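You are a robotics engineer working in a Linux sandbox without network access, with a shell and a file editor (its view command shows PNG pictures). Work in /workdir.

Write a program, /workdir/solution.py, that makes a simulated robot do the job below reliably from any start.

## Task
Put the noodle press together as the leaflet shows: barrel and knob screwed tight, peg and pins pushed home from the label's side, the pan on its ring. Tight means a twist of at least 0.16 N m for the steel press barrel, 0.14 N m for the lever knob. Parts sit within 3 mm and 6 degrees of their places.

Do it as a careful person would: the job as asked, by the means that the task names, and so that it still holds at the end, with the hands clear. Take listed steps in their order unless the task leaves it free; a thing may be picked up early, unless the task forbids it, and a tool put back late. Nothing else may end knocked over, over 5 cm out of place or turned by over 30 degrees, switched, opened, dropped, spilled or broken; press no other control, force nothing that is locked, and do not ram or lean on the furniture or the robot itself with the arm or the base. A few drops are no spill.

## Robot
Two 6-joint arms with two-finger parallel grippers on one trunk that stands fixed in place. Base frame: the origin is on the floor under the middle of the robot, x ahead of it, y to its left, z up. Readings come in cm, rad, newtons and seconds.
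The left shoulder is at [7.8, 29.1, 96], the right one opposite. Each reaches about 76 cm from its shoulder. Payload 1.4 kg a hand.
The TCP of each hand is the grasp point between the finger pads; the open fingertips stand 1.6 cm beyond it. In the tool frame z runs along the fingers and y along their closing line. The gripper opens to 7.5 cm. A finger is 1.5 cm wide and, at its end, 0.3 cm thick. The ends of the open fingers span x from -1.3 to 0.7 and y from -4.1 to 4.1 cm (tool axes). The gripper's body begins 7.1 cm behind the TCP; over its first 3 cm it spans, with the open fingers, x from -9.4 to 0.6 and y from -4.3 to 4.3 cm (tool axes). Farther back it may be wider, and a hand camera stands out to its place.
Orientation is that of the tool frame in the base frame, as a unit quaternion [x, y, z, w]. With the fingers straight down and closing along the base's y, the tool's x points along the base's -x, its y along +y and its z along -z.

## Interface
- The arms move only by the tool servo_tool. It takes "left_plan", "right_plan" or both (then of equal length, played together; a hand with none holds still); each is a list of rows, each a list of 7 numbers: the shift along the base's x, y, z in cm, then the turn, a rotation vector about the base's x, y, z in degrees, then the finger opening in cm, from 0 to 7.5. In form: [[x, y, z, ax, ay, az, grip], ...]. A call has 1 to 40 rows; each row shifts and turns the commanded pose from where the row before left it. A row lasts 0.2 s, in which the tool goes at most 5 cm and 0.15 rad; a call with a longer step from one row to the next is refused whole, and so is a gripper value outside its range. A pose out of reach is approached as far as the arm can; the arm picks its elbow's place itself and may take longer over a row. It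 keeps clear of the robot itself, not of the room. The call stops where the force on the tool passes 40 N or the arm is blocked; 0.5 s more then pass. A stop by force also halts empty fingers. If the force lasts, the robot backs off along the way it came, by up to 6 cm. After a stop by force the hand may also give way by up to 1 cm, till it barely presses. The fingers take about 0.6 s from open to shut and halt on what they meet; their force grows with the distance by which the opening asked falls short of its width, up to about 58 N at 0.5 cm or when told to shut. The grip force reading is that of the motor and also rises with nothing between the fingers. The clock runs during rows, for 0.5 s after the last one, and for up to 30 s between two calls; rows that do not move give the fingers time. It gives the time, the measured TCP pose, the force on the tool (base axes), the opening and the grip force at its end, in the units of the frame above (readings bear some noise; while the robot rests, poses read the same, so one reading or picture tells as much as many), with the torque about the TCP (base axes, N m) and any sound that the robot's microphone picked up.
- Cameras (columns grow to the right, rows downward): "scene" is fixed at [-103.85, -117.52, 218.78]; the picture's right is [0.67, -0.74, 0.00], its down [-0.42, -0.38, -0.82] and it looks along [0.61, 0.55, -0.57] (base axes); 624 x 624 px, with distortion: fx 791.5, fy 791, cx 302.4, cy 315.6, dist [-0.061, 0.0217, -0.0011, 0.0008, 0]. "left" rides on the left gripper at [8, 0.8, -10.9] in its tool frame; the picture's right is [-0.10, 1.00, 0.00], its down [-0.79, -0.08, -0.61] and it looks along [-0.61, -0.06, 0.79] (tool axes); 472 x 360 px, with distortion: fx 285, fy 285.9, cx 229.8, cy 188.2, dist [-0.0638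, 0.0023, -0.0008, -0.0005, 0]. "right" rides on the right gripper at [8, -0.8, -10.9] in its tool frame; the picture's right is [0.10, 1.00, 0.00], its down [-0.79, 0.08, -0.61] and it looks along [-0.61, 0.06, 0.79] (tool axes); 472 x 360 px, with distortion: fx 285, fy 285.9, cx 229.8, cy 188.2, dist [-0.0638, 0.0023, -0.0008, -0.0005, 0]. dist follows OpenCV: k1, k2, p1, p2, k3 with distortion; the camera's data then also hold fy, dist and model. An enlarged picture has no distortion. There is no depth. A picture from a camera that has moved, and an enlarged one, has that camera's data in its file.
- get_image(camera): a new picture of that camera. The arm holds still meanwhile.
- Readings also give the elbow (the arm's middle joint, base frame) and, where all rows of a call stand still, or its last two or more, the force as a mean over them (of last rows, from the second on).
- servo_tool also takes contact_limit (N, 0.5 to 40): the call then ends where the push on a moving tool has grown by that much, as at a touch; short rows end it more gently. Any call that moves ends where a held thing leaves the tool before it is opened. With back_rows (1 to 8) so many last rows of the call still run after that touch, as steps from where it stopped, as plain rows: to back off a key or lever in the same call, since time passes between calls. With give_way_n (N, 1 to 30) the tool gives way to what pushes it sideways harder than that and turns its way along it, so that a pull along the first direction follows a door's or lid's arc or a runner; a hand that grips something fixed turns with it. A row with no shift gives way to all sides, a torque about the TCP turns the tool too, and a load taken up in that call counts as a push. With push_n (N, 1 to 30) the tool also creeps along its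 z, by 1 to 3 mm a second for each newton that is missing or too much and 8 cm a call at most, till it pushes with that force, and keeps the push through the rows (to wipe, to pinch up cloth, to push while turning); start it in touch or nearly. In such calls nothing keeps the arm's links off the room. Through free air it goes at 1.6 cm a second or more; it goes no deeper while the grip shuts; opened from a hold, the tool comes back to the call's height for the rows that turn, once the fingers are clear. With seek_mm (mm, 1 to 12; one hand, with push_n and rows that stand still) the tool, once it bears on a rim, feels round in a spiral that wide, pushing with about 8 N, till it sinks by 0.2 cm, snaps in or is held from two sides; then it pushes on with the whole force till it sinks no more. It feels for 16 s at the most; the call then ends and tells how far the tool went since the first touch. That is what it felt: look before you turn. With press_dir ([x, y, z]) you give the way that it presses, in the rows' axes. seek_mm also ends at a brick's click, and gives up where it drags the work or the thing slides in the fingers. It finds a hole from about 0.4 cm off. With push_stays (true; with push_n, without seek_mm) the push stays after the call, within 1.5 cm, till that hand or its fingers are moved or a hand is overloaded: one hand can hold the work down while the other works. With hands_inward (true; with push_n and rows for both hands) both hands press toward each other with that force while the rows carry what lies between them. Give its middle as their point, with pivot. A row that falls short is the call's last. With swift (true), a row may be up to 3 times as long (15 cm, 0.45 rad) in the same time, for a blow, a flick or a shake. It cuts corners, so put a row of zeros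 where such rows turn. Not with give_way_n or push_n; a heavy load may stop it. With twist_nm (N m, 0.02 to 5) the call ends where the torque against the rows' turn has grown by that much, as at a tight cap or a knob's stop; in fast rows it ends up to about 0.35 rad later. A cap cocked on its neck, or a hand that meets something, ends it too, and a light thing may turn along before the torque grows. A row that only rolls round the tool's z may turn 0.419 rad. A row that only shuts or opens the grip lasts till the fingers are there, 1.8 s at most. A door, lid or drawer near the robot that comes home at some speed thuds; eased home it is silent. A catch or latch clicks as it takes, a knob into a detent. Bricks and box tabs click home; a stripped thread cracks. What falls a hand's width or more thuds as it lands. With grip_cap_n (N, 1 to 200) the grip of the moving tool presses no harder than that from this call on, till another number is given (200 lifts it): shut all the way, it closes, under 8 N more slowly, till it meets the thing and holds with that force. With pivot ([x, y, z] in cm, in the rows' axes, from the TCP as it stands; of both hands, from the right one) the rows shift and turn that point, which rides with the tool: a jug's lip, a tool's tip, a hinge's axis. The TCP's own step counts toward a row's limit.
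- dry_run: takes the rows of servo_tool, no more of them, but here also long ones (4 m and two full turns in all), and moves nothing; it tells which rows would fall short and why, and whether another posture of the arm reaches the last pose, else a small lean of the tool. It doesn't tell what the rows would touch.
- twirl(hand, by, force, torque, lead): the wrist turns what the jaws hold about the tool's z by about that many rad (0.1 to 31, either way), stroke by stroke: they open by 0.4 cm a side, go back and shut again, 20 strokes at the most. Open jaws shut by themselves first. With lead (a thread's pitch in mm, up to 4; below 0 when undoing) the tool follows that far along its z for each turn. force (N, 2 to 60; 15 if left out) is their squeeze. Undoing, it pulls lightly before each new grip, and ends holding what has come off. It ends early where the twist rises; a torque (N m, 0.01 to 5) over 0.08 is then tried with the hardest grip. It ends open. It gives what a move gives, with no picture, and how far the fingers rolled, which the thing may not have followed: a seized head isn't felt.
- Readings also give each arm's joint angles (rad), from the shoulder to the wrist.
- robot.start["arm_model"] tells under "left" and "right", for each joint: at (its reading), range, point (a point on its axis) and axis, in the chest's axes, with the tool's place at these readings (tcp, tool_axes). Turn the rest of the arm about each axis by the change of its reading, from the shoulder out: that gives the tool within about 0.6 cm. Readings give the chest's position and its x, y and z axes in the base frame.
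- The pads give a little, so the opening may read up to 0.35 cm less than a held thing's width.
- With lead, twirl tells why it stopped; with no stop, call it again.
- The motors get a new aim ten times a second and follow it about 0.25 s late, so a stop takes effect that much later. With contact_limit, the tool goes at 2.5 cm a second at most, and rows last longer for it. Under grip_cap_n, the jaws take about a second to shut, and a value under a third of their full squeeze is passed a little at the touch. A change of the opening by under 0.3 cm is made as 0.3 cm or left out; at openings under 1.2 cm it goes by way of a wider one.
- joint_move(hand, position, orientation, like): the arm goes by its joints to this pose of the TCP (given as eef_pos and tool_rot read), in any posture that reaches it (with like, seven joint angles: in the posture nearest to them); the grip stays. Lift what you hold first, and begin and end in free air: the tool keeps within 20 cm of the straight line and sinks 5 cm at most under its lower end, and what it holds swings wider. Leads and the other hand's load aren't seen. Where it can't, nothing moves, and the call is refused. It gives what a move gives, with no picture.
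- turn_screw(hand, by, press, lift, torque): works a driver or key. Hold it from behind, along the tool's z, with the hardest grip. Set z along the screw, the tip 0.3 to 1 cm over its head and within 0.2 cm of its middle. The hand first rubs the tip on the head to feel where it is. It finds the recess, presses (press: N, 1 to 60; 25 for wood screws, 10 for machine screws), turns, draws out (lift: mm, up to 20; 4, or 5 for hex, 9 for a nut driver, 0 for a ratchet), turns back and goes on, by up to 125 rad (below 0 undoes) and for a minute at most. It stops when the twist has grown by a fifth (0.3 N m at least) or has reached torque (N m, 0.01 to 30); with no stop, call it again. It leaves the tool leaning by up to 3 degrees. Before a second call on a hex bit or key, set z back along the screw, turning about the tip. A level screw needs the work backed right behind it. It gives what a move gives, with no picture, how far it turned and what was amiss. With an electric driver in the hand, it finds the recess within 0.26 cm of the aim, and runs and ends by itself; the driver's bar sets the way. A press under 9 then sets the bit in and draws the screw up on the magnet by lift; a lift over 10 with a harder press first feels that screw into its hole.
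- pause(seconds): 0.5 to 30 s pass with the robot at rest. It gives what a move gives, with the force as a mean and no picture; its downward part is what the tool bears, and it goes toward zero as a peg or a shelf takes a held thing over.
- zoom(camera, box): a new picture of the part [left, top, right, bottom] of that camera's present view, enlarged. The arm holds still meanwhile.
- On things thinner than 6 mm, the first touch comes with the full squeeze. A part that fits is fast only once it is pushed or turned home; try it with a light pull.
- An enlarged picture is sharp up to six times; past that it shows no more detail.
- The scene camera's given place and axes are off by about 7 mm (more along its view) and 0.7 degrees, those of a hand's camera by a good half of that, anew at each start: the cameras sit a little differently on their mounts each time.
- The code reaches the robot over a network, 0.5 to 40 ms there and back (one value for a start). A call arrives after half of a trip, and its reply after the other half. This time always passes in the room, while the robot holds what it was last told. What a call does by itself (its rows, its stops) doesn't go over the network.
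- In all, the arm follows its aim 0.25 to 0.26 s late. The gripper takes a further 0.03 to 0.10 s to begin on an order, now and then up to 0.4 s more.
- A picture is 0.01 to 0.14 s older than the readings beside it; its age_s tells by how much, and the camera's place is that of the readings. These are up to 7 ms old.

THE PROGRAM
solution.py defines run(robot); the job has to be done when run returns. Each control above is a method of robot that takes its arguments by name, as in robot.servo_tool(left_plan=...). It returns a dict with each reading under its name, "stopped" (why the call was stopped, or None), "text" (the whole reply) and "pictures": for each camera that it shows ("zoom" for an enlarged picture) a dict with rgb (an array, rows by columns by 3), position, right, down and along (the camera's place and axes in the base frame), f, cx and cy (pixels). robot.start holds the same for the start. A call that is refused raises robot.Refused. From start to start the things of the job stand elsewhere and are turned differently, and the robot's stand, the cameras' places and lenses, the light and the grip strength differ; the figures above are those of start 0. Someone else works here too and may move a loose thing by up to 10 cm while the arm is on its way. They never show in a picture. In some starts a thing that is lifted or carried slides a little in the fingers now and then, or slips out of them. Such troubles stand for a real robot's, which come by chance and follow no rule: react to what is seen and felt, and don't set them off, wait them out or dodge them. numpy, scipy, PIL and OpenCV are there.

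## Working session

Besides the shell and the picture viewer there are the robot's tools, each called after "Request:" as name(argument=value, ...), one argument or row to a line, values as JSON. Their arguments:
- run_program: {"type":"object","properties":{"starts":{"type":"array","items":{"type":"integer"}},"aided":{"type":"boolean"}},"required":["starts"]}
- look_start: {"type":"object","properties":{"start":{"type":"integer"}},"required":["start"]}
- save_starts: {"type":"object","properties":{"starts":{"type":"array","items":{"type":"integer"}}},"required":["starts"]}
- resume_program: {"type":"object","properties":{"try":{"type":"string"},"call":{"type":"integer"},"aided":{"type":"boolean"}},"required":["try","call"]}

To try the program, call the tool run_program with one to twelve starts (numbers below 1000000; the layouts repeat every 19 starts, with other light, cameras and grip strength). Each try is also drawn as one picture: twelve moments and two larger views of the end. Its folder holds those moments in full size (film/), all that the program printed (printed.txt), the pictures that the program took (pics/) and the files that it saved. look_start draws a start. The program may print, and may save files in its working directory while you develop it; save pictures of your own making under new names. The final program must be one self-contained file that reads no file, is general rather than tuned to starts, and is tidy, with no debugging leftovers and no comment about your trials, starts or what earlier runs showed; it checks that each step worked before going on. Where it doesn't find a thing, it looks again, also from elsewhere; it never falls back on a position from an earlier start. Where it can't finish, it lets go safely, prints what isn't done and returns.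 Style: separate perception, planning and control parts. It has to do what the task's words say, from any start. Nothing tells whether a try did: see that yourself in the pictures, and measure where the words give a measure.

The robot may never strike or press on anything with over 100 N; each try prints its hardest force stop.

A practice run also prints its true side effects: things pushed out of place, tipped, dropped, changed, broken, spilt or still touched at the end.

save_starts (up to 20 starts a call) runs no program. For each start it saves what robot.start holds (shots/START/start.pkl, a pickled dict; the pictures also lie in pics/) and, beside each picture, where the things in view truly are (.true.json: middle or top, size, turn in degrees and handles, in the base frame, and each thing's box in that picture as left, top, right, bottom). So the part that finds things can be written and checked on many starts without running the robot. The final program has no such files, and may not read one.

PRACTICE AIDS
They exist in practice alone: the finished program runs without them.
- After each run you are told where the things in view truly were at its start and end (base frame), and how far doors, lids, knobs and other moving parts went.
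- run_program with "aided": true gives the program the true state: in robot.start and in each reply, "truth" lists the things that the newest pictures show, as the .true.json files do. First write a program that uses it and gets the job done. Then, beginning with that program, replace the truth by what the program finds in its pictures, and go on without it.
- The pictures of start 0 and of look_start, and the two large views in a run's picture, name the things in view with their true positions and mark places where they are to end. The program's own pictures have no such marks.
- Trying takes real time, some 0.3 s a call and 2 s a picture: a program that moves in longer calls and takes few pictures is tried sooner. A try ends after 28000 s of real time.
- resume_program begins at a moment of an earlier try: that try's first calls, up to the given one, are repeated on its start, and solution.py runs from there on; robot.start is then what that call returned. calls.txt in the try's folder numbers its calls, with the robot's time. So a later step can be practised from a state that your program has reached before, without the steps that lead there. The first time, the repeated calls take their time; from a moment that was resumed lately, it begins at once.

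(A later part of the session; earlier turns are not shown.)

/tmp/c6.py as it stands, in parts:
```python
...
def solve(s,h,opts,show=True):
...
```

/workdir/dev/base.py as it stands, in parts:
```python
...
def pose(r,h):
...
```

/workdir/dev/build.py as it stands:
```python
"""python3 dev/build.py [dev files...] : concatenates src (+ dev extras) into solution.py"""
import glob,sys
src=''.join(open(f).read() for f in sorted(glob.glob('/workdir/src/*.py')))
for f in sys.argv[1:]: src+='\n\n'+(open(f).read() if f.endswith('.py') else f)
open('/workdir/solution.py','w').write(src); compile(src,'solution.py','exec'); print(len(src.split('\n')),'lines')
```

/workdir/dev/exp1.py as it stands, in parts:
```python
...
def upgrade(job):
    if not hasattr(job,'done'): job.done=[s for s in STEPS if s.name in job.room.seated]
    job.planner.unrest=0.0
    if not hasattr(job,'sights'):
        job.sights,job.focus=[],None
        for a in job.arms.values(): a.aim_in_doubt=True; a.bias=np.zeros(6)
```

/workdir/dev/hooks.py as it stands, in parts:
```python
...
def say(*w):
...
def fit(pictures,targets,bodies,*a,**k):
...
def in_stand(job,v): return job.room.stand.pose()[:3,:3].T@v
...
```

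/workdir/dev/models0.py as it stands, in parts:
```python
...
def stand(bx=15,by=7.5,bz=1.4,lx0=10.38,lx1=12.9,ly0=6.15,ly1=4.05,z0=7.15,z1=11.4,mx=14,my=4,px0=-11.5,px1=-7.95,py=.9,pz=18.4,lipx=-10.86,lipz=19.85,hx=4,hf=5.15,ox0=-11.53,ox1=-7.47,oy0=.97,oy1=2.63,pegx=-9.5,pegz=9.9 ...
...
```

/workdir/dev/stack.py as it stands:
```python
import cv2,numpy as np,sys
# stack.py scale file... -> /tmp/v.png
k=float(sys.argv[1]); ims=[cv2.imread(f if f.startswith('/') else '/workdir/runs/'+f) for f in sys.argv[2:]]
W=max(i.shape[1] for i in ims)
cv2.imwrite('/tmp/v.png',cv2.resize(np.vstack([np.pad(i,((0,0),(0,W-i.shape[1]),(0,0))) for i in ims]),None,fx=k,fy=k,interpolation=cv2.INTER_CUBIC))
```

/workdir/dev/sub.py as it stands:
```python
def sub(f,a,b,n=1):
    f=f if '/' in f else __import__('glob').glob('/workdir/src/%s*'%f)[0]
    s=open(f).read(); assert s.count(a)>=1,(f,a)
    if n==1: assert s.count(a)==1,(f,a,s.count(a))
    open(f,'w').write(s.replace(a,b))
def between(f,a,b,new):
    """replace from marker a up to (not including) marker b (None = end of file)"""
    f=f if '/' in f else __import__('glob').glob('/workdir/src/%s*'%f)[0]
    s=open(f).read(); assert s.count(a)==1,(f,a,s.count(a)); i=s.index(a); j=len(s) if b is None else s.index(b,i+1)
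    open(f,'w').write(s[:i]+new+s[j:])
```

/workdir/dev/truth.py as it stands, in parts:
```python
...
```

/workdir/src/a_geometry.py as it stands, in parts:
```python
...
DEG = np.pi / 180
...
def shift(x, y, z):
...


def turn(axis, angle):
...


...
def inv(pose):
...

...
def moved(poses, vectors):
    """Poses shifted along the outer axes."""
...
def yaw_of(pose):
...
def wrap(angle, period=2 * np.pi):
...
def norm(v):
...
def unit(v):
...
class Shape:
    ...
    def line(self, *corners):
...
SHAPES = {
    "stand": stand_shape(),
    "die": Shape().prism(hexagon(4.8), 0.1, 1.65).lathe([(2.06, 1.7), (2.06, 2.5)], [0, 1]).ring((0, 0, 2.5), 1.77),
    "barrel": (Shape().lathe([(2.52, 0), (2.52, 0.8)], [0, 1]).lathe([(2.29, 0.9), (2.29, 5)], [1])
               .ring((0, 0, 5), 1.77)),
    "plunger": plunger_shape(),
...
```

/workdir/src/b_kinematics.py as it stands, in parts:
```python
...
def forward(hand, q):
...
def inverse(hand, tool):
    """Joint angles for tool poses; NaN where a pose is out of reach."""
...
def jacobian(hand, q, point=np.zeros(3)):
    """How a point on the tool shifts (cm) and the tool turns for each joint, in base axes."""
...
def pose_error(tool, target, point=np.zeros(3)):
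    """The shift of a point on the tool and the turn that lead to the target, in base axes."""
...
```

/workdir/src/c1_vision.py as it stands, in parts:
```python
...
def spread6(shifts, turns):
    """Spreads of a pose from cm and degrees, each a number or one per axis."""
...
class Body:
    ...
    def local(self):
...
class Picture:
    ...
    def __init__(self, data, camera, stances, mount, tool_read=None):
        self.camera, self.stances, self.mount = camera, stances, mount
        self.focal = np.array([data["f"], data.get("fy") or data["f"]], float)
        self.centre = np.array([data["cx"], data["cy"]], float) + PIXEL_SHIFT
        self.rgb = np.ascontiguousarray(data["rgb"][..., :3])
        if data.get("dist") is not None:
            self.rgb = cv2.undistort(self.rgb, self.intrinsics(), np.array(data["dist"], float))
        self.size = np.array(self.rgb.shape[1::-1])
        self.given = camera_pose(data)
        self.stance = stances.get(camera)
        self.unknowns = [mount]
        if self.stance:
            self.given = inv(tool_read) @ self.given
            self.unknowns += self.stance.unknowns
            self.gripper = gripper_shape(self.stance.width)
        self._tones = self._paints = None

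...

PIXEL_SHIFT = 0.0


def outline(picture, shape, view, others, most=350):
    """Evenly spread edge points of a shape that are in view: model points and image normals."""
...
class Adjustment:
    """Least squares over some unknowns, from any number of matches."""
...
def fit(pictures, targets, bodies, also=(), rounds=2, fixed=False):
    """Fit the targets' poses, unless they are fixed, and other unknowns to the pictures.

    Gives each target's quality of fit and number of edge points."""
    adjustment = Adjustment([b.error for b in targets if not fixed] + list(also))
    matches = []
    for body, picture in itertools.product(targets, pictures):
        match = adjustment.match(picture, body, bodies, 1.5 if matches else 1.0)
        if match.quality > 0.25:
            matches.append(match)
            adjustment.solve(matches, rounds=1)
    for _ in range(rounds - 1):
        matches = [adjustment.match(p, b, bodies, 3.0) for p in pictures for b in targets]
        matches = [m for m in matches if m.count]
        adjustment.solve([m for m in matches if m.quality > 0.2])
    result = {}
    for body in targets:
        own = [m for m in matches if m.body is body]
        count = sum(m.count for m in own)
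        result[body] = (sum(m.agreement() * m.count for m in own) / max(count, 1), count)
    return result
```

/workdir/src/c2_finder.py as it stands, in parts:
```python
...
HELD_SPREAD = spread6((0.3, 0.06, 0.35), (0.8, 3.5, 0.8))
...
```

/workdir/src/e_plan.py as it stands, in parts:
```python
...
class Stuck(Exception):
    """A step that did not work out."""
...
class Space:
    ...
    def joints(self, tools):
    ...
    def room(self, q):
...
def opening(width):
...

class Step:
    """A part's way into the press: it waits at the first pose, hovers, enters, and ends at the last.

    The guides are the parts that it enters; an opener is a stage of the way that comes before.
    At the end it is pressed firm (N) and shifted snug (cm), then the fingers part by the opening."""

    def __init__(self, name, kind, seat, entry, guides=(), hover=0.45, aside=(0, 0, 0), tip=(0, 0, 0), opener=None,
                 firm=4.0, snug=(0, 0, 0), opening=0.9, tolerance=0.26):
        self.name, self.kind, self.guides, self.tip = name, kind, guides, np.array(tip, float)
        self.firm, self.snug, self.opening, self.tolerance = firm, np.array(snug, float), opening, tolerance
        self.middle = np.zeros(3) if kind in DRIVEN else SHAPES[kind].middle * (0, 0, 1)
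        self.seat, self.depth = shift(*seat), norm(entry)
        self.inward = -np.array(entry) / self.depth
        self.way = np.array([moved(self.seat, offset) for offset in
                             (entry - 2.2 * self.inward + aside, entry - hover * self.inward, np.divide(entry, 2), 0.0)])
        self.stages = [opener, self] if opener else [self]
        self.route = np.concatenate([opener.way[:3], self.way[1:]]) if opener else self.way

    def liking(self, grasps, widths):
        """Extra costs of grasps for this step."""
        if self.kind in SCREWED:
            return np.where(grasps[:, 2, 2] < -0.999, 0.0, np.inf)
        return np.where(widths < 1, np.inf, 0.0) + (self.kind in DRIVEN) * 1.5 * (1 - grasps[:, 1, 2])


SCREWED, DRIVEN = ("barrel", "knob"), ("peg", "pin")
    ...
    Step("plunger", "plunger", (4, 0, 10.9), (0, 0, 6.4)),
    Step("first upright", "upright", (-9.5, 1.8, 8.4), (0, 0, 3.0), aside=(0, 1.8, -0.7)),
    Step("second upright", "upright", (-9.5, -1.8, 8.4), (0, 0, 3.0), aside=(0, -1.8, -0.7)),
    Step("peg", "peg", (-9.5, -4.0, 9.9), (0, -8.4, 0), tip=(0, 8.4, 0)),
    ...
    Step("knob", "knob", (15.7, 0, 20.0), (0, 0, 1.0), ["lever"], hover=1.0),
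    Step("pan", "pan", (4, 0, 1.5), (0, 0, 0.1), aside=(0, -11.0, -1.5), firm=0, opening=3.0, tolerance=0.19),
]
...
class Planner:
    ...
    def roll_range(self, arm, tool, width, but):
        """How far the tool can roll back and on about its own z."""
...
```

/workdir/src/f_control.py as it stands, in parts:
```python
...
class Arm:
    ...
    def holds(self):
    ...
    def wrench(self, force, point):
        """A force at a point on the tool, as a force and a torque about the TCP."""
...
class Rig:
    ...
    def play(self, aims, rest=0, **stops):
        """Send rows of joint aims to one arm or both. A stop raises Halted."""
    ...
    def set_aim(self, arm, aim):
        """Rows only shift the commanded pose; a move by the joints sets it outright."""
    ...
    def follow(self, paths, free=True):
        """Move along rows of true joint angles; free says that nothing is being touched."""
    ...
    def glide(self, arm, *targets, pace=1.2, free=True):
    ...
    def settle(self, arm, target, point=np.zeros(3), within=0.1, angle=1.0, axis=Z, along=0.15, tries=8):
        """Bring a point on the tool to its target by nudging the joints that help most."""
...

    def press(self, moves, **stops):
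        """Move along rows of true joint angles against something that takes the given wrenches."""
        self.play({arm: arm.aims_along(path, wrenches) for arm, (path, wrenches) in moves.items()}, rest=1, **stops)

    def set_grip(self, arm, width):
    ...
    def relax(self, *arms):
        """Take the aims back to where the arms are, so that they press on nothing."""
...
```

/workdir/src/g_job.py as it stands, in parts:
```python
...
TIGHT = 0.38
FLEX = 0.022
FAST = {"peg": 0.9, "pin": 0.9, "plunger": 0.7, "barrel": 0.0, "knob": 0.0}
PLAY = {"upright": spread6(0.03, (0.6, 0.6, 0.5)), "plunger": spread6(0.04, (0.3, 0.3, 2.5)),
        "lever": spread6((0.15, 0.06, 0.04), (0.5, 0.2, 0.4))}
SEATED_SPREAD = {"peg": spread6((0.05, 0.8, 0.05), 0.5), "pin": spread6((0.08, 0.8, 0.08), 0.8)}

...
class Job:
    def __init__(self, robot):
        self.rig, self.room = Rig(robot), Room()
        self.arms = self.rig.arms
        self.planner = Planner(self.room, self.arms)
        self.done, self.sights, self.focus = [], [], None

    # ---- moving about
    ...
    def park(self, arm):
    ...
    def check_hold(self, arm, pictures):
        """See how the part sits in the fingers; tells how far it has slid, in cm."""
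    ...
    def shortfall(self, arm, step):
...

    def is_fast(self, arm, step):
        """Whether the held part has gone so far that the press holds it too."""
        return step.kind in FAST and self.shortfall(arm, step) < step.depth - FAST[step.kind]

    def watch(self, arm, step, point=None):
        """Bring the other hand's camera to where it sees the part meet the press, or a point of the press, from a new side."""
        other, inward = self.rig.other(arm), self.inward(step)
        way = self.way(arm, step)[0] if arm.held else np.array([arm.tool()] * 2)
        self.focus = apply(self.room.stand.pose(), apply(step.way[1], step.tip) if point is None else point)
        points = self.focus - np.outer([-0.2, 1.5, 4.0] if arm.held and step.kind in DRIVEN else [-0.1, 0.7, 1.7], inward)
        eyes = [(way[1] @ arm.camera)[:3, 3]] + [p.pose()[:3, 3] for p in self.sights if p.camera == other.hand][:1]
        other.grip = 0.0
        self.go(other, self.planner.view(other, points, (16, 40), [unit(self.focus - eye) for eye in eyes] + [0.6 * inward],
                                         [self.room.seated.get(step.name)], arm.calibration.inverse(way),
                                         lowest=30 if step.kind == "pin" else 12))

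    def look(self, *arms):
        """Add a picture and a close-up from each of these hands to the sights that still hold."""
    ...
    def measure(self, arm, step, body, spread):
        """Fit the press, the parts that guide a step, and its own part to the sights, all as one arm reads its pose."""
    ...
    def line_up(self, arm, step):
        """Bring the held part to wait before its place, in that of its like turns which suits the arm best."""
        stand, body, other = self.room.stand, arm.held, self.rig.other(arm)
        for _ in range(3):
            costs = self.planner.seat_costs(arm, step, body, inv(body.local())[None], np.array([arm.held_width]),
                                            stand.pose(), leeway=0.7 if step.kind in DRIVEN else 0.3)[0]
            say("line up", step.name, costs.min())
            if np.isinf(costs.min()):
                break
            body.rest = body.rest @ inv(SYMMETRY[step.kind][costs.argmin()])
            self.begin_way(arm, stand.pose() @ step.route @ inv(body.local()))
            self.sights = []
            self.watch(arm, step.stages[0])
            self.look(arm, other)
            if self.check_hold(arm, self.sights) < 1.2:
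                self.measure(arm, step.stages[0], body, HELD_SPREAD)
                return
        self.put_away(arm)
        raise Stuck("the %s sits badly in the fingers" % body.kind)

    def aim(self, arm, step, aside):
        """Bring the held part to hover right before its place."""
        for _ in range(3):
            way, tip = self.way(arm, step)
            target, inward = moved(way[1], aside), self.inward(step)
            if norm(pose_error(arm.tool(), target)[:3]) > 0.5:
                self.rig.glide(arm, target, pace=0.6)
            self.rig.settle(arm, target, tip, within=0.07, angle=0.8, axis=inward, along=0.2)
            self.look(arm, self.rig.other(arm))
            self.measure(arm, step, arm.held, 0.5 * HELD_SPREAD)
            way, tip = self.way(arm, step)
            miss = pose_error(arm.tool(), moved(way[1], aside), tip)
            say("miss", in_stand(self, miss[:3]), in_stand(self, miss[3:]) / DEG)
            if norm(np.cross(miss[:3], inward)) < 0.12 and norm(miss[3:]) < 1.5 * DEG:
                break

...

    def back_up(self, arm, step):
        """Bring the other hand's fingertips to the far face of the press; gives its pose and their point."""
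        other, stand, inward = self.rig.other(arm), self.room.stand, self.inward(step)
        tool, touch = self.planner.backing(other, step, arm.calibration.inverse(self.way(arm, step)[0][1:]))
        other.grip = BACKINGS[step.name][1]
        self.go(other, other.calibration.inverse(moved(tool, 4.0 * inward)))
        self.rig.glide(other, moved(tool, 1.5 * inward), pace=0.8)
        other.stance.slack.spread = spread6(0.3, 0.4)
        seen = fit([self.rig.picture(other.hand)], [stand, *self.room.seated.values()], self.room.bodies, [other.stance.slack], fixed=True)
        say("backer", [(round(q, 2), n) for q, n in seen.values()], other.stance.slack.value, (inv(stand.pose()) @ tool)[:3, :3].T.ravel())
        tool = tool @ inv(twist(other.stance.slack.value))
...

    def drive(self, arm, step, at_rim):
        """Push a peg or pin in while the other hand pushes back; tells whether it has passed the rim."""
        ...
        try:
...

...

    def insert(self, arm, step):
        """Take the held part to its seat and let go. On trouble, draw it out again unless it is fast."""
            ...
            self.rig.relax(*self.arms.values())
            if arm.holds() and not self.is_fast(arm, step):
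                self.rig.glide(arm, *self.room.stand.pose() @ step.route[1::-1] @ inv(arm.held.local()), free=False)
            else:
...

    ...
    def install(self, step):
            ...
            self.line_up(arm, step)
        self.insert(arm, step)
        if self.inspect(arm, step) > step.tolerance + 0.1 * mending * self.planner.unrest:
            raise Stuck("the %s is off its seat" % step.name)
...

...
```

View /tmp/v.png

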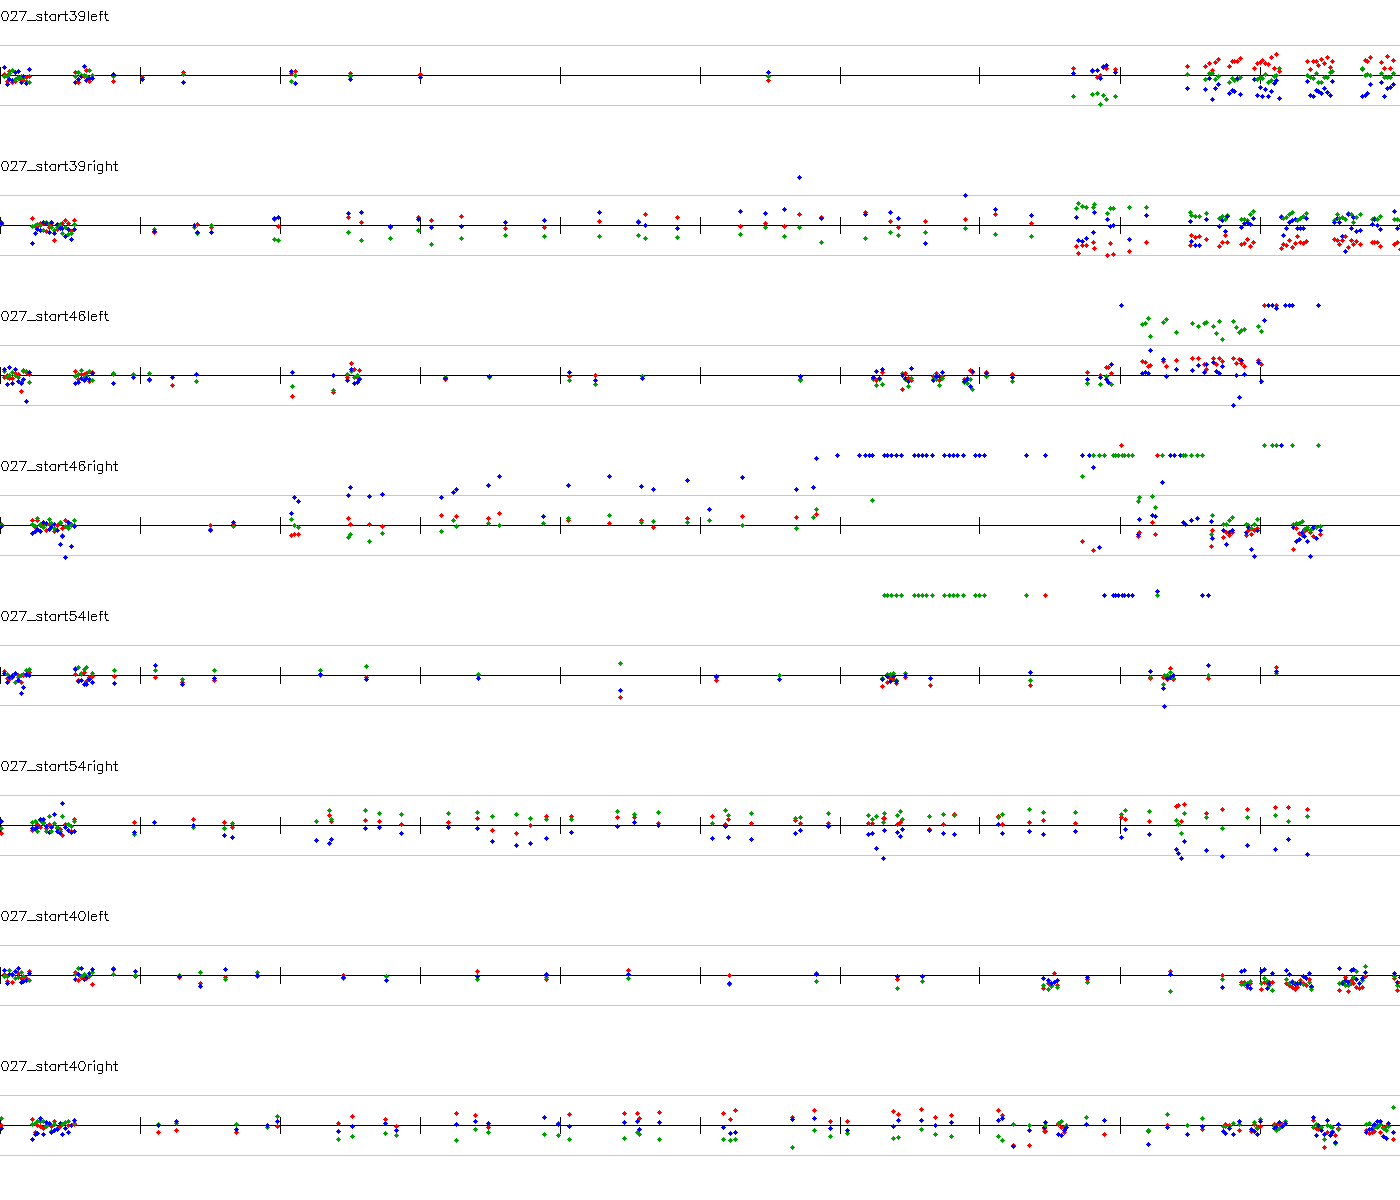

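```bash
cd /workdir && python3 dev/stack.py 0.75 031_start45/fit_0331_upright.jpg 031_start45/fit_0339_upright.jpg
```

```text
(no output)
```

View /tmp/v.png

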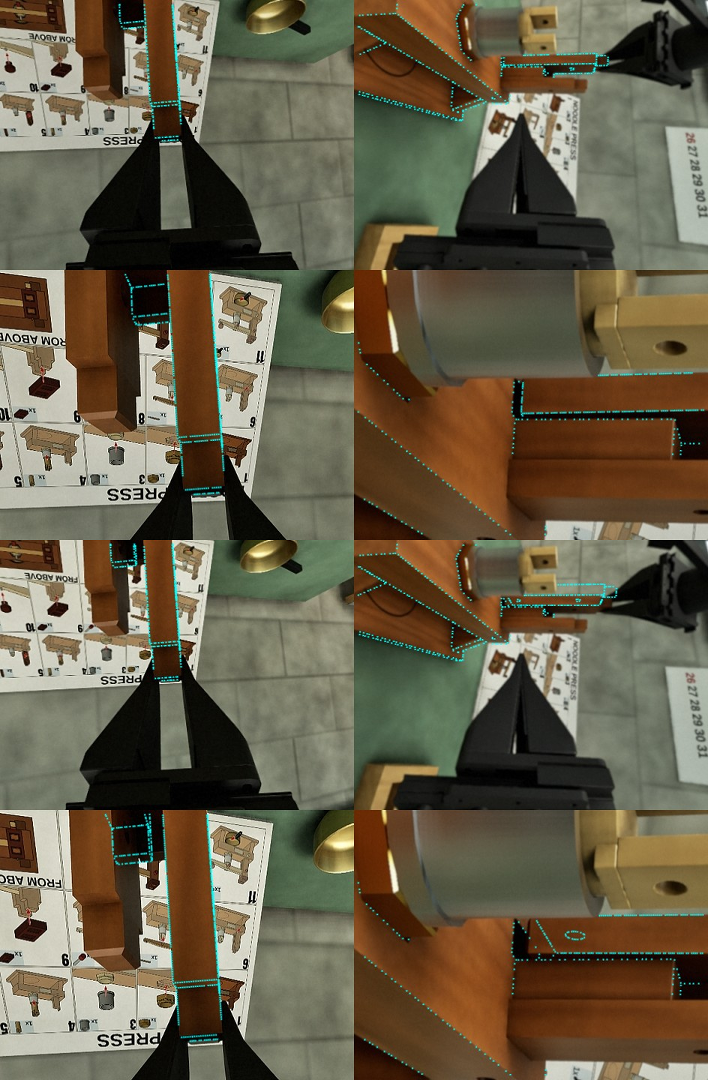

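```bash
cd /workdir && for r in 027_start42 027_start51; do echo $r; grep "drive\|inserted" runs/$r/log.txt | grep -v "upright\|plunger\|die\|lever\|head\|pan" | python3 -c "
import sys,re
out=[]
for l in sys.stdin:
    if 'drive' in l:
        n=[float(x) for x in re.findall(r'-?\d+\.?\d*',l)]
        out.append('%g:%.2f(%.1f,%.1f|%.1f)'%(n[1],-n[4],n[3],n[5],n[13]))
    else: print(' '.join(out),l.strip()[:60]); out=[]
"; done | cut -c1-700
```

```text
027_start42
0:8.20(0.1,-0.1|0.2) 0:8.21(-0.1,-0.1|0.2) 2:8.17(-0.1,-0.2|-0.3) 4:8.10(-0.1,-0.1|-0.4) 6:8.05(-0.1,-0.1|-0.4) [442] inserted peg False short by 8.29
0:8.39(0.0,-0.2|0.1) 0:8.05(-0.2,-0.2|0.1) 0:7.87(-0.3,-0.1|0.1) 2:7.80(-0.2,-0.1|-0.3) 4:7.66(-0.2,-0.0|-0.4) 6:7.26(-0.2,-0.0|-0.4) 6:6.83(-0.2,-0.0|-0.4) 6:6.51(-0.2,-0.0|-0.4) 6:6.12(-0.2,-0.0|-0.4) 6:5.77(-0.2,-0.0|-0.4) 6:5.38(-0.1,-0.0|-0.4) 6:5.00(-0.2,0.0|-0.4) 6:4.68(-0.2,-0.0|-0.4) 6:4.29(-0.2,0.0|-0.4) 6:3.98(-0.2,-0.0|-0.4) 6:3.58(-0.1,-0.0|-0.4) 6:3.22(-0.2,-0.0|-0.4) 6:2.81(-0.2,-0.0|-0.4) 6:2.39(-0.1,-0.0|-0.4) 6:2.15(-0.2,0.0|-0.4) 6:1.85(-0.2,0.0|-0.4) 6:1.67(-0.2,-0.0|-0.4) 8:1.07(-0.2,-0.0|-0.4) 8:0.24(-0.2,0.0|-0.4) 8:-0.22(-0.2,-0.0|-0.4) 8:-0.23(-0.2,-0.0|-0.4) 10:-0.26(-0.1,-0.0|-0.5) 12:-0.30(-0.1,-0.0|-0.6) 14:-0.36(-0.1,0.1|-0.6) [494] inserted peg True short by -0
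0:5.40(-0.1,0.3|0.2) 0:5.40(-0.3,0.1|0.2) 2:5.37(-0.3,0.0|-0.3) 4:5.30(-0.3,0.1|-0.4) 6:5.23(-0.3,0.1|-0.5) [613] inserted pivot pin False short by 5.47
0:5.46(-0.1,0.2|0.3) 0:5.39(-0.3,0.1|0.3) 2:5.35(-0.3,0.1|-0.3) 4:5.29(-0.2,0.2|-0.4) 6:5.22(-0.3,0.1|-0.5) 8:5.18(-0.3,0.1|-0.5) 10:5.13(-0.3,0.1|-0.6) [646] inserted pivot pin False short by 5.45
0:5.49(0.4,-0.4|0.3) 0:5.47(0.1,-0.3|0.3) 2:5.43(-0.1,-0.5|-0.3) 4:5.37(-0.1,-0.5|-0.4) 6:5.33(-0.1,-0.4|-0.5) 8:5.25(-0.0,-0.4|-0.6) 10:5.20(0.0,-0.3|-0.6) 12:5.12(0.0,-0.3|-0.7) [687] inserted pivot pin False short by 5.5
0:5.50(-0.2,0.3|0.3) 0:5.50(-0.2,0.2|0.3) 2:5.46(-0.2,-0.0|-0.3) 4:5.39(-0.2,-0.3|-0.4) 6:5.33(-0.2,-0.3|-0.5) 8:5.27(-0.2,-0.2|-0.6) 10:5.20(-0.1,-0.2|-0.6) 12:5.14(-0.1,-0.2|-0.6) 14:5.08(-0.1,-0.2|-0.7) 16:5.05(-0.1,-0.2|-0.8) [712] inserted pivot pin False short by 5.52
0:5.51(-0.0,-0.0|0.2) 0:5.29(-0.1,-0.1|0.2) 0:5.11(-0.1,-0.2|0.2) 2:4.98(-0.1,-0.2|-0.3) 4:4.77(-0.1,-0.2|-0.4) 4:4.47(-0.1,-0.2|-0.4) 4:4.32(-0.1,-0.2|-0.4) 6:3.68(-0.1,-0.1|-0.5) 6:3.42(-0.1,-0.2|-0.5) 6:3.33(-0.1,-0.1|-0.4) 8:2.82(-0.1,-0.2|-0.5) 8:2.19(-0.1,-0.1|-0.5) 8:1.47(-0.0,-0.1|-0.5) 8:0.68(-0.0,-0.1|-0.5) 8:0.09(-0.0,-0.1|-0.5) 8:0.04(-0.1,-0.1|-0.5) 10:-0.02(-0.1,-0.0|-0.6) 12:-0.08(-0.0,-0.0|-0.7) 14:-0.13(0.1,0.0|-0.7) [755] inserted pivot pin True short by 0.27
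0:5.28(0.1,-0.2|0.3) 0:4.92(-0.0,0.1|0.3) 0:4.75(-0.0,0.1|0.3) 2:4.44(-0.0,-0.1|0.2) 2:4.12(-0.0,-0.0|0.2) 2:3.86(-0.0,-0.0|0.2) 2:3.55(-0.0,-0.0|0.2) 2:3.29(-0.1,-0.1|0.2) 2:3.09(-0.1,-0.1|0.1) 4:2.66(-0.1,-0.0|-0.1) 4:2.22(-0.1,-0.1|-0.1) 4:1.79(-0.1,-0.0|-0.1) 4:1.23(-0.0,-0.0|-0.1) 4:0.66(-0.0,0.0|-0.1) 4:0.05(-0.0,0.0|-0.1) 4:-0.15(-0.1,-0.0|-0.1) 6:-0.22(-0.1,0.0|-0.2) 8:-0.27(-0.0,0.1|-0.2) 10:-0.31(-0.0,0.1|-0.3) 12:-0.36(-0.0,0.1|-0.3) [827] inserted fork pin True short by -0.09
027_start51
0:8.11(-0.1,0.2|0.3) 0:7.85(-0.2,0.1|0.3) 0:7.83(-0.2,0.1|0.3) 2:7.62(-0.1,0.1|-0.1) 2:7.53(-0.1,-0.0|-0.1) 4:7.08(-0.0,0.0|-0.2) 4:6.64(-0.1,0.1|-0.2) 4:6.22(-0.1,0.1|-0.2) 4:5.67(-0.1,0.1|-0.2) 4:5.20(-0.1,0.1|-0.2) 4:4.69(-0.1,0.1|-0.2) 4:4.17(-0.1,0.1|-0.2) 4:3.62(-0.1,0.1|-0.2) 4:3.21(-0.1,0.0|-0.2) 4:2.86(-0.1,0.1|-0.2) 4:2.43(-0.1,0.1|-0.2) 4:1.97(-0.1,0.1|-0.2) 4:1.54(-0.1,0.1|-0.2) 4:0.99(-0.1,0.1|-0.2) 4:0.46(-0.1,0.1|-0.2) 4:0.07(-0.2,0.0|-0.2) 4:-0.21(-0.1,-0.0|-0.2) 4:-0.21(-0.1,-0.0|-0.2) 6:-0.27(-0.1,0.0|-0.3) 8:-0.35(-0.1,0.1|-0.4) 10:-0.32(-0.1,0.1|-0.5) 12:-0.37(-0.0,0.2|-0.6) [408] inserted peg True short by -0.02
0:5.12(-0.1,-0.1|0.2) 0:4.88(-0.1,0.0|0.2) 0:4.85(-0.1,-0.1|0.2) 2:4.77(-0.1,-0.0|-0.2) 4:4.59(-0.1,-0.0|-0.3) 6:4.12(-0.1,-0.0|-0.4) 6:3.78(-0.1,0.1|-0.4) 6:3.41(-0.1,-0.1|-0.4) 6:3.13(-0.1,-0.0|-0.4) 6:3.09(-0.1,-0.1|-0.4) 8:2.54(-0.0,0.0|-0.5) 8:1.69(-0.0,0.1|-0.5) 8:1.19(0.0,0.1|-0.4) 8:0.45(0.0,0.0|-0.4) 8:-0.08(0.0,0.0|-0.4) 8:-0.43(0.0,0.1|-0.4) 8:-0.34(0.0,0.1|-0.4) 10:-0.39(0.1,0.0|-0.5) 12:-0.48(0.1,0.1|-0.6) 14:-0.52(0.1,0.1|-0.7) [532] inserted pivot pin True short by -0.2
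0:5.54(-0.4,-0.3|0.1) 0:5.51(-0.3,-0.2|0.1) 2:5.47(-0.3,-0.2|0.1) 4:5.38(-0.3,-0.2|-0.0) 6:5.34(-0.2,-0.4|-0.1) [608] inserted fork pin False short by 5.51
0:5.36(-0.1,-0.1|0.3) 0:4.97(0.0,-0.0|0.3) 0:4.81(0.1,0.0|0.4) 2:4.46(0.1,-0.0|0.2) 2:4.15(0.1,-0.0|0.2) 2:3.98(0.0,-0.1|0.2) 4:3.46(0.1,-0.0|0.1) 4:2.95(0.1,-0.0|0.1) 4:2.48(0.0,-0.1|0.1) 4:2.01(0.0,-0.0|0.0) 4:1.59(0.0,-0.0|0.0) 4:1.24(0.0,-0.0|0.0) 4:0.90(0.0,-0.1|0.0) 4:0.55(0.0,-0.0|0.0) 4:0.14(0.0,-0.0|0.0) 4:-0.14(0.0,-0.0|0.0) 4:-0.18(0.0,-0.0|0.0) 6:-0.24(0.1,0.0|-0.1) 8:-0.28(0.1,0.0|-0.1) 10:-0.30(0.1,0.1|-0.2) 12:-0.34(0.1,0.1|-0.3) [659] inserted fork pin True short by -0.08
```

```bash
cd /workdir
python3 - <<'E'
exec(open('dev/sub.py').read())
between('c1','''    adjustment = Adjustment([b.error for b in targets if not fixed] + list(also))''','''    for _ in range(rounds - 1):''','''    adjustment = Adjustment([b.error for b in targets if not fixed] + list(also))
    trials = [adjustment.match(p, b, bodies) for b, p in itertools.product(targets, pictures) if not p.enlarged]
    pairs = [(m.body, m.picture) for m in sorted(trials, key=lambda m: -m.quality ** 2 * m.count)]
    matches = []
    for body, picture in pairs + [(b, p) for b, p in itertools.product(targets, pictures) if p.enlarged]:
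        match = adjustment.match(picture, body, bodies, 1.5 if matches else 1.0)
        if match.quality > 0.25:
            matches.append(match)
            adjustment.solve(matches, rounds=1)
''')
sub('c1','''        if data.get("dist") is not None:
''','''        self.enlarged = data.get("dist") is None
        if not self.enlarged:
''')
sub('c1',''' + PIXEL_SHIFT
''','''
''')
sub('c1','''PIXEL_SHIFT = 0.0


''','')
# steps
between('e_','''class Step:''','''    def liking(self''','''class Step:
    """A part's way into the press: it waits at the first pose, hovers, enters, and ends at the last.

    The guides are the parts that it enters; an opener is a stage of the way that comes before.
    It meets the rim with a lean (degrees) about the stand's length.
    At the end it is pressed firm (N) and shifted snug (cm), then the fingers part by the opening."""

    def __init__(self, name, kind, seat, entry, guides=(), hover=0.5, aside=(0, 0, 0), tip=(0, 0, 0), opener=None,
                 lean=0.0, firm=4.0, snug=(0, 0, 0), opening=0.9, tolerance=0.26):
        self.name, self.kind, self.guides, self.tip, self.hover = name, kind, guides, np.array(tip, float), hover
        self.firm, self.snug, self.opening, self.tolerance = firm, np.array(snug, float), opening, tolerance
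        self.middle = np.zeros(3) if kind in DRIVEN else SHAPES[kind].middle * (0, 0, 1)
        self.seat, self.depth = shift(*seat), norm(entry)
        self.inward = -np.array(entry) / self.depth
        self.way = np.array([moved(self.seat, offset) for offset in
                             (entry - 2.2 * self.inward + aside, entry - hover * self.inward, np.divide(entry, 2), 0.0)])
        self.way[:2] = self.way[:2] @ shift(0, 0.015 * lean, 0) @ turn(X, -lean * DEG)
        self.stages = [opener, self] if opener else [self]
        self.route = np.concatenate([opener.way[:3], self.way[1:]]) if opener else self.way

''')
sub('e_','aside=(0, 1.8, -0.7))','aside=(0, 1.8, -0.7), lean=2.0)')
sub('e_','aside=(0, -1.8, -0.7))','aside=(0, -1.8, -0.7), lean=-2.0)')
sub('e_','(0, 0, 0.1), aside=(0, -11.0, -1.5),','(0, 0, 0.1), hover=0.7, aside=(0, -11.0, -1.5),')
sub('f_','''    def press(self, moves, **stops):''','''    def nudge(self, arm, step):
        """Shift the joints' aims, whether or not the joints have followed so far."""
        self.play({arm: arm.aim + np.outer([0.5, 1.0], step)})

    def press(self, moves, **stops):''')
between('g_','''    def aim(self, arm, step, aside):''','''    def back_up(self, arm, step):''','''    def approach(self, arm, step, aside=np.zeros(3)):
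        """One joint alone moves the tip along a sure line, as friction locks the others.

        Gives the pose to hover at, that joint's step for each cm inward, and the line's direction."""
        way, tip = self.way(arm, step)
        q = arm.calibration.inverse(moved(way[1], aside + (step.hover + 0.1) * self.inward(step)))
        if np.isnan(q).any():
            raise Stuck("out of the %s arm's reach" % arm.hand)
        slopes = jacobian(arm.hand, q, tip)[:3, :3].T
        joint = np.abs(unit(slopes) @ self.inward(step)).argmax()
        lead = np.eye(6)[joint] / (slopes[joint] @ self.inward(step))
        return arm.calibration.forward(q - (step.hover + 0.1) * lead), lead, unit(slopes[joint])

    def aim(self, arm, step, aside):
        """Bring the held part to hover right before its place."""
        for _ in range(4):
            (target, _, line), tip = self.approach(arm, step, aside), self.way(arm, step)[1]
            if norm(pose_error(arm.tool(), target)[:3]) > 0.7:
                self.rig.glide(arm, target, pace=0.6)
            self.rig.settle(arm, target, tip, within=0.06, angle=1.1, axis=line, along=0.3)
            self.look(arm, self.rig.other(arm))
            self.measure(arm, step, arm.held, 0.5 * HELD_SPREAD)
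            miss = pose_error(arm.tool(), self.approach(arm, step, aside)[0], self.way(arm, step)[1])
            say("miss", in_stand(self, miss[:3] - line * (miss[:3] @ line)), in_stand(self, miss[3:]) / DEG, "line", in_stand(self, line))
            if norm(np.cross(miss[:3], line)) < 0.11 and norm(miss[3:]) < 1.8 * DEG:
                break

    def feel_in(self, arm, step):
        """Bring the part's tip to the rim and, with a light stir if need be, past it; tells whether it has passed."""
        lead, inward, wanted = self.approach(arm, step)[1], self.inward(step), max(step.depth - 0.45, 0.1)
        short, lag = self.shortfall(arm, step), 0.0
        first = max(short - step.depth - 0.25, 0.1)
        self.rig.follow({arm: arm.joints() + np.outer([0.5, 1.0], first * lead)}, free=False)
        for _ in range(12):
            before, short = short, self.shortfall(arm, step)
            lag = max(lag + 0.2 - (before - short), 0) * (short < step.depth + 0.15)
            say("feel", round(step.depth - short, 2), round(lag, 2), in_stand(self, pose_error(self.way(arm, step)[0][-1], arm.tool(), self.way(arm, step)[1])[:3]))
            if short < wanted or lag > 0.35:
                break
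            self.rig.nudge(arm, 0.2 * lead)
        if short > wanted and step.kind not in SCREWED:
            sides = np.array([turn(inward, a)[:3, :3] @ np.cross(inward, self.room.stand.pose()[:3, 0]) for a in np.arange(20) * 0.7])
            forces = 1.3 * np.minimum(np.arange(20)[::-1, None] / 3, 1) * sides + 2.0 * inward * (step.kind not in DRIVEN)
            wrenches = np.array([arm.wrench(force, self.way(arm, step)[1]) for force in forces])
            self.rig.press({arm: (np.tile(arm.joints(), (len(forces), 1)), wrenches)})
            say("stirred", round(step.depth - self.shortfall(arm, step), 2), in_stand(self, pose_error(self.way(arm, step)[0][-1], arm.tool(), self.way(arm, step)[1])[:3]))
        if step.kind not in DRIVEN:
            return self.shortfall(arm, step) < max(wanted, 0.35)
        self.sights = []
        self.look(arm, self.rig.other(arm))
        self.measure(arm, step, arm.held, 0.3 * HELD_SPREAD)
        miss = pose_error(arm.tool(), self.way(arm, step)[0][-1], self.way(arm, step)[1])[:3]
        say("seen", round(step.depth - miss @ inward, 2), in_stand(self, -miss))
        return miss @ inward < step.depth - 0.25 and norm(np.cross(miss, inward)) < 0.25

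    def push_in(self, arm, step):
        """Advance a part that has passed the rim with as much force as it takes."""
        (*_, goal), tip = self.way(arm, step)
        inward, force, sliding, short = self.inward(step), 0.0, 0.0, self.shortfall(arm, step)
        for _ in range(24):
            before, aim = short, max(short - 1.2, -0.25)
            self.rig.press({arm: (self.rig.line(arm, [moved(goal, -aim * inward)], 0.4), arm.wrench(force * inward, tip))})
            short = self.shortfall(arm, step)
            say("push", round(force, 1), "at", in_stand(self, pose_error(goal, arm.tool(), tip)[:3]), in_stand(self, pose_error(goal, arm.tool())[3:]) / DEG, "F", in_stand(self, arm.force))
            sliding = force if before - short > 0.3 else sliding
            most = sliding + step.firm if short < 0.2 else 24.0 if short < step.depth - 0.7 else 10.0
            if before - short < 0.1 and force >= most or short < 0.3 and not step.firm:
                break
            force = np.clip(force + min(5 * (short - aim - 0.15), 4) + 4 * (short < 0.2), 0, max(most, force))
        if step.snug.any() and short < 0.3:
            self.rig.glide(arm, moved(arm.tool(), self.room.stand.pose()[:3, :3] @ step.snug), pace=0.2, free=False)
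        return short < 0.35

''')
between('g_','''    def drive(self, arm, step, at_rim):''','''    def insert(self, arm, step):''','''    def drive(self, arm, step):
        """Push a peg or pin in while the other hand pushes back; tells whether it is seen to be home."""
        (*_, goal), tip = self.way(arm, step)
        other, inward, short = self.rig.other(arm), self.inward(step), self.shortfall(arm, step)
        tool, touch = self.back_up(arm, step)
        force, balance, sliding = 0.0, 0.0, 0.0
        try:
            for _ in range(60):
                before, target = short, moved(goal, -max(short - 0.5, -0.3) * inward)
                self.rig.press({arm: (self.rig.line(arm, [target], 0.3), arm.wrench(force * inward, tip)),
                                other: (other.joints()[None], other.wrench(-max(force + balance, 0) * inward, touch))})
                miss = pose_error(arm.tool(), goal, tip)[:3]
                yielded = pose_error(tool, other.tool(), touch)[:3] @ inward
                short = miss @ inward + max(yielded, 0) * (force > 3)
                say("drive", force, balance, "at", in_stand(self, -miss), in_stand(self, pose_error(goal, arm.tool())[3:]) / DEG, "F", in_stand(self, arm.force),
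                    "back", in_stand(self, pose_error(tool, other.tool(), touch)[:3]), "F", in_stand(self, other.force))
                balance = np.clip(balance + 4 * (yielded - np.clip(yielded, -0.35, 0.15)) * (force > 0), -3, 5)
                stalled = before - short < 0.2
                if stalled and force >= (max(sliding + 6, 12) if short < 0.25 else 28):
                    break
                if norm(np.cross(miss, inward)) > 0.8 or yielded > 1.2:
                    break
                force, sliding = force + 2.0 * stalled, force if short > 0.5 else sliding
        finally:
            self.rig.relax(arm, other)
            self.rig.glide(other, moved(other.tool(), 4.0 * inward), free=False)
        self.look_anew(arm, step, step.seat[:3, 3] - 0.3 * step.inward)
        return self.shortfall(arm, step) < 0.17

    def is_caught(self, arm):
        """Whether the held part withstands a light shove to either side."""
        places, along = [], self.room.stand.pose()[:3, 0]
        self.rig.relax(arm)
        for target in [moved(arm.tool(), d * along) for d in (0.9, -0.9, 0.0)]:
            self.rig.glide(arm, target, pace=0.5, free=False)
            places.append(arm.tool()[:3, 3] @ along)
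        say("caught?", places[0] - places[1])
        return places[0] - places[1] < 0.9

    def screw(self, arm, step):
        """Turn the part on stroke by stroke till it withstands the tightening torque; tells whether the thread took."""
        body, goal = arm.held, self.way(arm, step)[0][-1]
        seat, grasp, down = goal @ body.local(), inv(body.local()), np.r_[-3 * Z, 0, 0, 0]
        self.park(self.rig.other(arm))
        back, on = self.planner.roll_range(arm, goal, arm.held_width + 1.6, [body])
        say("range", back, on)

        def rolled():
            return wrap(yaw_of(goal) - yaw_of(arm.tool()) - (back + on) / 2) + (back + on) / 2

        def arc(start, end, pace, height):
            angles = np.linspace(start, end, int(abs(end - start) / pace) + 2)
            return arm.calibration.inverse(np.array([moved(seat @ turn(Z, -a) @ grasp, height * Z) for a in angles]))

        def stroke(angles, **stops):
            """Turn on through some angles; tells whether the torque has come."""
            height = max((arm.tool() - goal)[2, 3], 0)
            for start, end in zip(angles, angles[1:]):
                self.rig.press({arm: (arc(start, end, 0.05, height)[1:], down)}, **stops)
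                say('stroke at', pose_error(goal, arm.tool())[:3], 'roll %.3f' % rolled(), 'F', arm.force, 'T', arm.torque, 'w', arm.width)
                if norm((arm.tool() - goal)[:2, 3]) > 1.0:
                    raise Stuck("the fingers walk off")
                if arm.torque[2] > TIGHT:
                    return True
            return False

        def resists():
            """Turn on as far as the wrist goes; where the robot stops for torque, try again slowly."""
            for _ in range(8):
                if rolled() > on - 0.15 or stroke(rolled() + 0.04 * np.arange(4)):
                    break
                with contextlib.suppress(Halted):
                    stroke(np.linspace(rolled(), on, 2 + int((on - rolled()) / 1.9)), twist_nm=0.2)
            return arm.torque[2] > TIGHT or rolled() < on - 0.15

        def regrip(angle):
            self.rig.relax(arm)
            self.rig.set_grip(arm, arm.held_width + 1.6)
            self.rig.follow({arm: arc(rolled(), angle, 0.12, 0.3)}, free=False)
            if arm.aim_in_doubt:
                self.rig.set_aim(arm, arm.aim)
            self.rig.set_grip(arm, 0.0)
            if not arm.holds():
                raise Stuck("the %s has left the fingers" % body.kind)

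        arm.weight = 0.0
        for count in range(int(60 / max(on - back, 1.0))):
            tightens = resists()
            if not count and not self.is_caught(arm):
                return False
            self.fast = True
            if tightens:
                regrip(max(back, rolled() - 0.6))
                if stroke(rolled() + 0.035 * np.arange(8)):
                    return True
            regrip(back)
        raise Stuck("the %s does not tighten" % body.kind)

    def look_anew(self, arm, step, point=None):
        """After a touch, measure the held part afresh and from a new side."""
        self.watch(arm, step, point)
        self.sights = []
        self.look(arm, self.rig.other(arm))
        self.measure(arm, step, arm.held, HELD_SPREAD)

    def enter(self, arm, step):
        """Take the held part through one stage of its way, with new aims as long as it stays on the rim."""
        finish = self.screw if step.kind in SCREWED else self.drive if step.kind in DRIVEN else self.push_in
        for attempt in range(8):
            inward = self.inward(step)
            if not self.fast:
                self.aim(arm, step, np.cross(inward, self.planner.random.normal(size=3)) * 0.015 * attempt)
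            passed = self.fast or self.feel_in(arm, step) or step.kind in SCREWED
            home = passed and finish(arm, step)
            say("inserted", step.name, passed, home, "short by", self.shortfall(arm, step))
            self.fast = passed and step.kind in GRIPPED and self.shortfall(arm, step) < step.depth - 1.2
            if home or self.fast and attempt > 1 and self.shortfall(arm, step) < 0.5:
                return
            if not self.fast:
                self.rig.relax(arm)
                out = step.depth + step.hover + 0.2 - self.shortfall(arm, step)
                self.rig.glide(arm, moved(arm.tool(), -out * inward), pace=0.4, free=False)
                if step.kind in SCREWED:
                    self.line_up(arm, step)
                else:
                    self.look_anew(arm, step)
        raise Stuck("the %s does not go in" % step.name)

''')
between('g_','''    def is_fast(self, arm, step):''','''    def watch(self''','')
sub('g_','''            if arm.holds() and not self.is_fast(arm, step):
''','''            if arm.held is None:
                raise
            if arm.holds() and not self.fast and (step.kind not in GRIPPED or self.shortfall(arm, step) > step.depth - 1.5):
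''')
sub('g_','''FAST = {"peg": 0.9, "pin": 0.9, "plunger": 0.7, "barrel": 0.0, "knob": 0.0}
''','''GRIPPED = ("peg", "pin", "plunger")
''')
sub('g_','''FLEX = 0.022
''','')
sub('g_','''        self.done, self.sights, self.focus = [], [], None
''','''        self.done, self.sights, self.focus, self.fast = [], [], None, False
''')
sub('g_','''        self.insert(arm, step)
        if self.inspect''','''        self.fast = mending and (step.kind in GRIPPED and self.shortfall(arm, step) < step.depth - 0.7 or step.kind in SCREWED)
        self.insert(arm, step)
        if self.inspect''')
sub('g_','''            if self.check_hold(arm, self.sights) < 1.2:
''','''            slid = self.check_hold(arm, self.sights)
            if step.kind in SCREWED and body.local()[2, 2] > -np.cos(6 * DEG):
                break
            if slid < 1.2:
''')
sub('g_','''SEATED_SPREAD = {"peg": spread6((0.05, 0.8, 0.05), 0.5), "pin": spread6((0.08, 0.8, 0.08), 0.8)}''','''SEATED_SPREAD = {"peg": spread6((0.05, 0.8, 0.05), 0.5), "pin": spread6((0.08, 0.8, 0.08), 0.8),
                 "pan": spread6((0.3, 0.3, 0.02), (0.1, 0.1, 3))}''')
sub('dev/exp1.py',"job.sights,job.focus=[],None","job.sights,job.focus,job.fast=[],None,False")
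E
grep -n "is_fast\|FLEX" src/*.py; python3 dev/build.py dev/hooks.py dev/exp1.py; sed -n 1,60p dev/fakejob.py
```

```text
2927 lines
import sys,time
exec(open('/workdir/dev/off.py').read()); exec(open('/workdir/dev/fake.py').read())
LOG=[]
def say(*w):
    if w[0] in('relay','pull','fetch','TROUBLE','line up'): LOG.append(w)
def fit_held(p,b,bs): return .9
Room.check=lambda s,p:None
def checkpoint(*a): pass
Job.screw=lambda s,arm,step:s.rig.glide(arm,s.way(arm,step)[0][-1])
def _in(s,arm,step,firm=0):
    if step.kind in DRIVEN: s.back_up(arm,step)
    s.rig.glide(arm,s.way(arm,step)[0][-1])
    if step.kind in DRIVEN: o=s.rig.other(arm); s.rig.glide(o,moved(o.tool(),4*s.room.stand.pose()[:3,:3]@step.inward))
    return True
Job.push_in=Job.drive=_in
class Pic:
    def __init__(s): pass
for s in map(int,sys.argv[1:]):
    robot,job=fake_job(s%19); LOG.clear(); t0=time.time(); rng=np.random.default_rng(s)
    for a in job.arms.values(): a.calibration.offsets.value=rng.normal(size=6).clip(-2,2)*np.array([.6,.6,.7,2.1,1.5,1.8])*DEG
    job.rig.note(robot.reply())
    try:
        for step in STEPS:
            job.persist(job.install,step,tries=3)
            if os.environ.get('MEND'): job.persist(job.install,step,tries=3)
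        job.stand_back()
        res='OK'
    except Exception as e: res='FAIL %s %r'%(step.name,e)+('' if isinstance(e,Stuck) else traceback.format_exc())
    if res!='OK':
        job.rig.robot=None; del job.rig.picture,job.close_on,job.let_go; job.planner.known_grasps={}; _P(open('/tmp/fail_%d.pkl'%s,'wb')).dump((0,job))
    print(s,res,'%.0fs'%(time.time()-t0),'calls',robot.calls,'sim %.0f'%robot.time,' '.join('%s%s%s'%(w[1][:4],'!' if w[-1] else '','?' if w[-2]>25 else '') if w[0]=='relay' else 'PULL-'+w[1] if w[0]=='pull' else '[%s]'%w[1] if w[0]=='TROUBLE' else '|' if w[0]=='fetch' else '' for w in LOG).replace('  ',' '),flush=True)
```

Request:
resume_program(
  try="027_start45",
  call=260,
)

```text
start 45: the program ran to its end; ended at 1798 s after 695 calls; force stops 0; side effects: none; picture: runs/032_start45/film.png
truly, at the start (base frame, cm): noodle press stand middle [54.3, 26.0, 83.9], turned -91.0 degrees; brass noodle die middle [48.4, 45.5, 75.2], turned -9.0 degrees; forked plunger middle [38.1, 58.0, 79.0], turned 164.0 degrees; press upright middle [67.1, -22.0, 82.5], turned 57.0 degrees; press upright middle [29.6, -11.0, 82.5], turned 147.0 degrees; head block middle [73.2, -7.9, 74.9], turned -122.0 degrees; press lever middle [34.8, 23.2, 75.3], turned -128.0 degrees; long wooden peg middle [34.6, 6.2, 75.6], turned -76.0 degrees; red-headed steel pin middle [40.8, -24.2, 74.6], turned -149.0 degrees; red-headed steel pin middle [25.4, 5.2, 74.6], turned 16.0 degrees; small noodle pan middle [71.0, 60.3, 76.0], turned 163.0 degrees; steel press barrel middle [39.7, 42.1, 76.5], turned 150.0 degrees; lever knob middle [40.4, -16.3, 75.7], turned -119.0 degrees; pin rest middle [34.9, 1.1, 75.0], turned -76.0 degrees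; slotted block middle [52.0, -2.0, 75.3], turned -90.0 degrees
truly, at the end (base frame, cm): noodle press stand middle [42.2, 24.6, 83.9], turned -160.0 degrees; press upright middle [50.5, 29.6, 91.0], turned 21.0 degrees; press upright middle [51.8, 26.2, 91.0], turned -160.0 degrees; head block middle [51.1, 27.9, 98.4], turned -160.0 degrees; press lever middle [39.1, 23.4, 93.8], turned -160.0 degrees; red-headed steel pin middle [50.8, 28.7, 93.8], turned -160.0 degrees; small noodle pan middle [68.8, 58.2, 76.0], turned 175.0 degrees; lever knob middle [27.4, 19.2, 95.8], turned 79.0 degrees
Stuck('the pan has moved')
END 955 11
```

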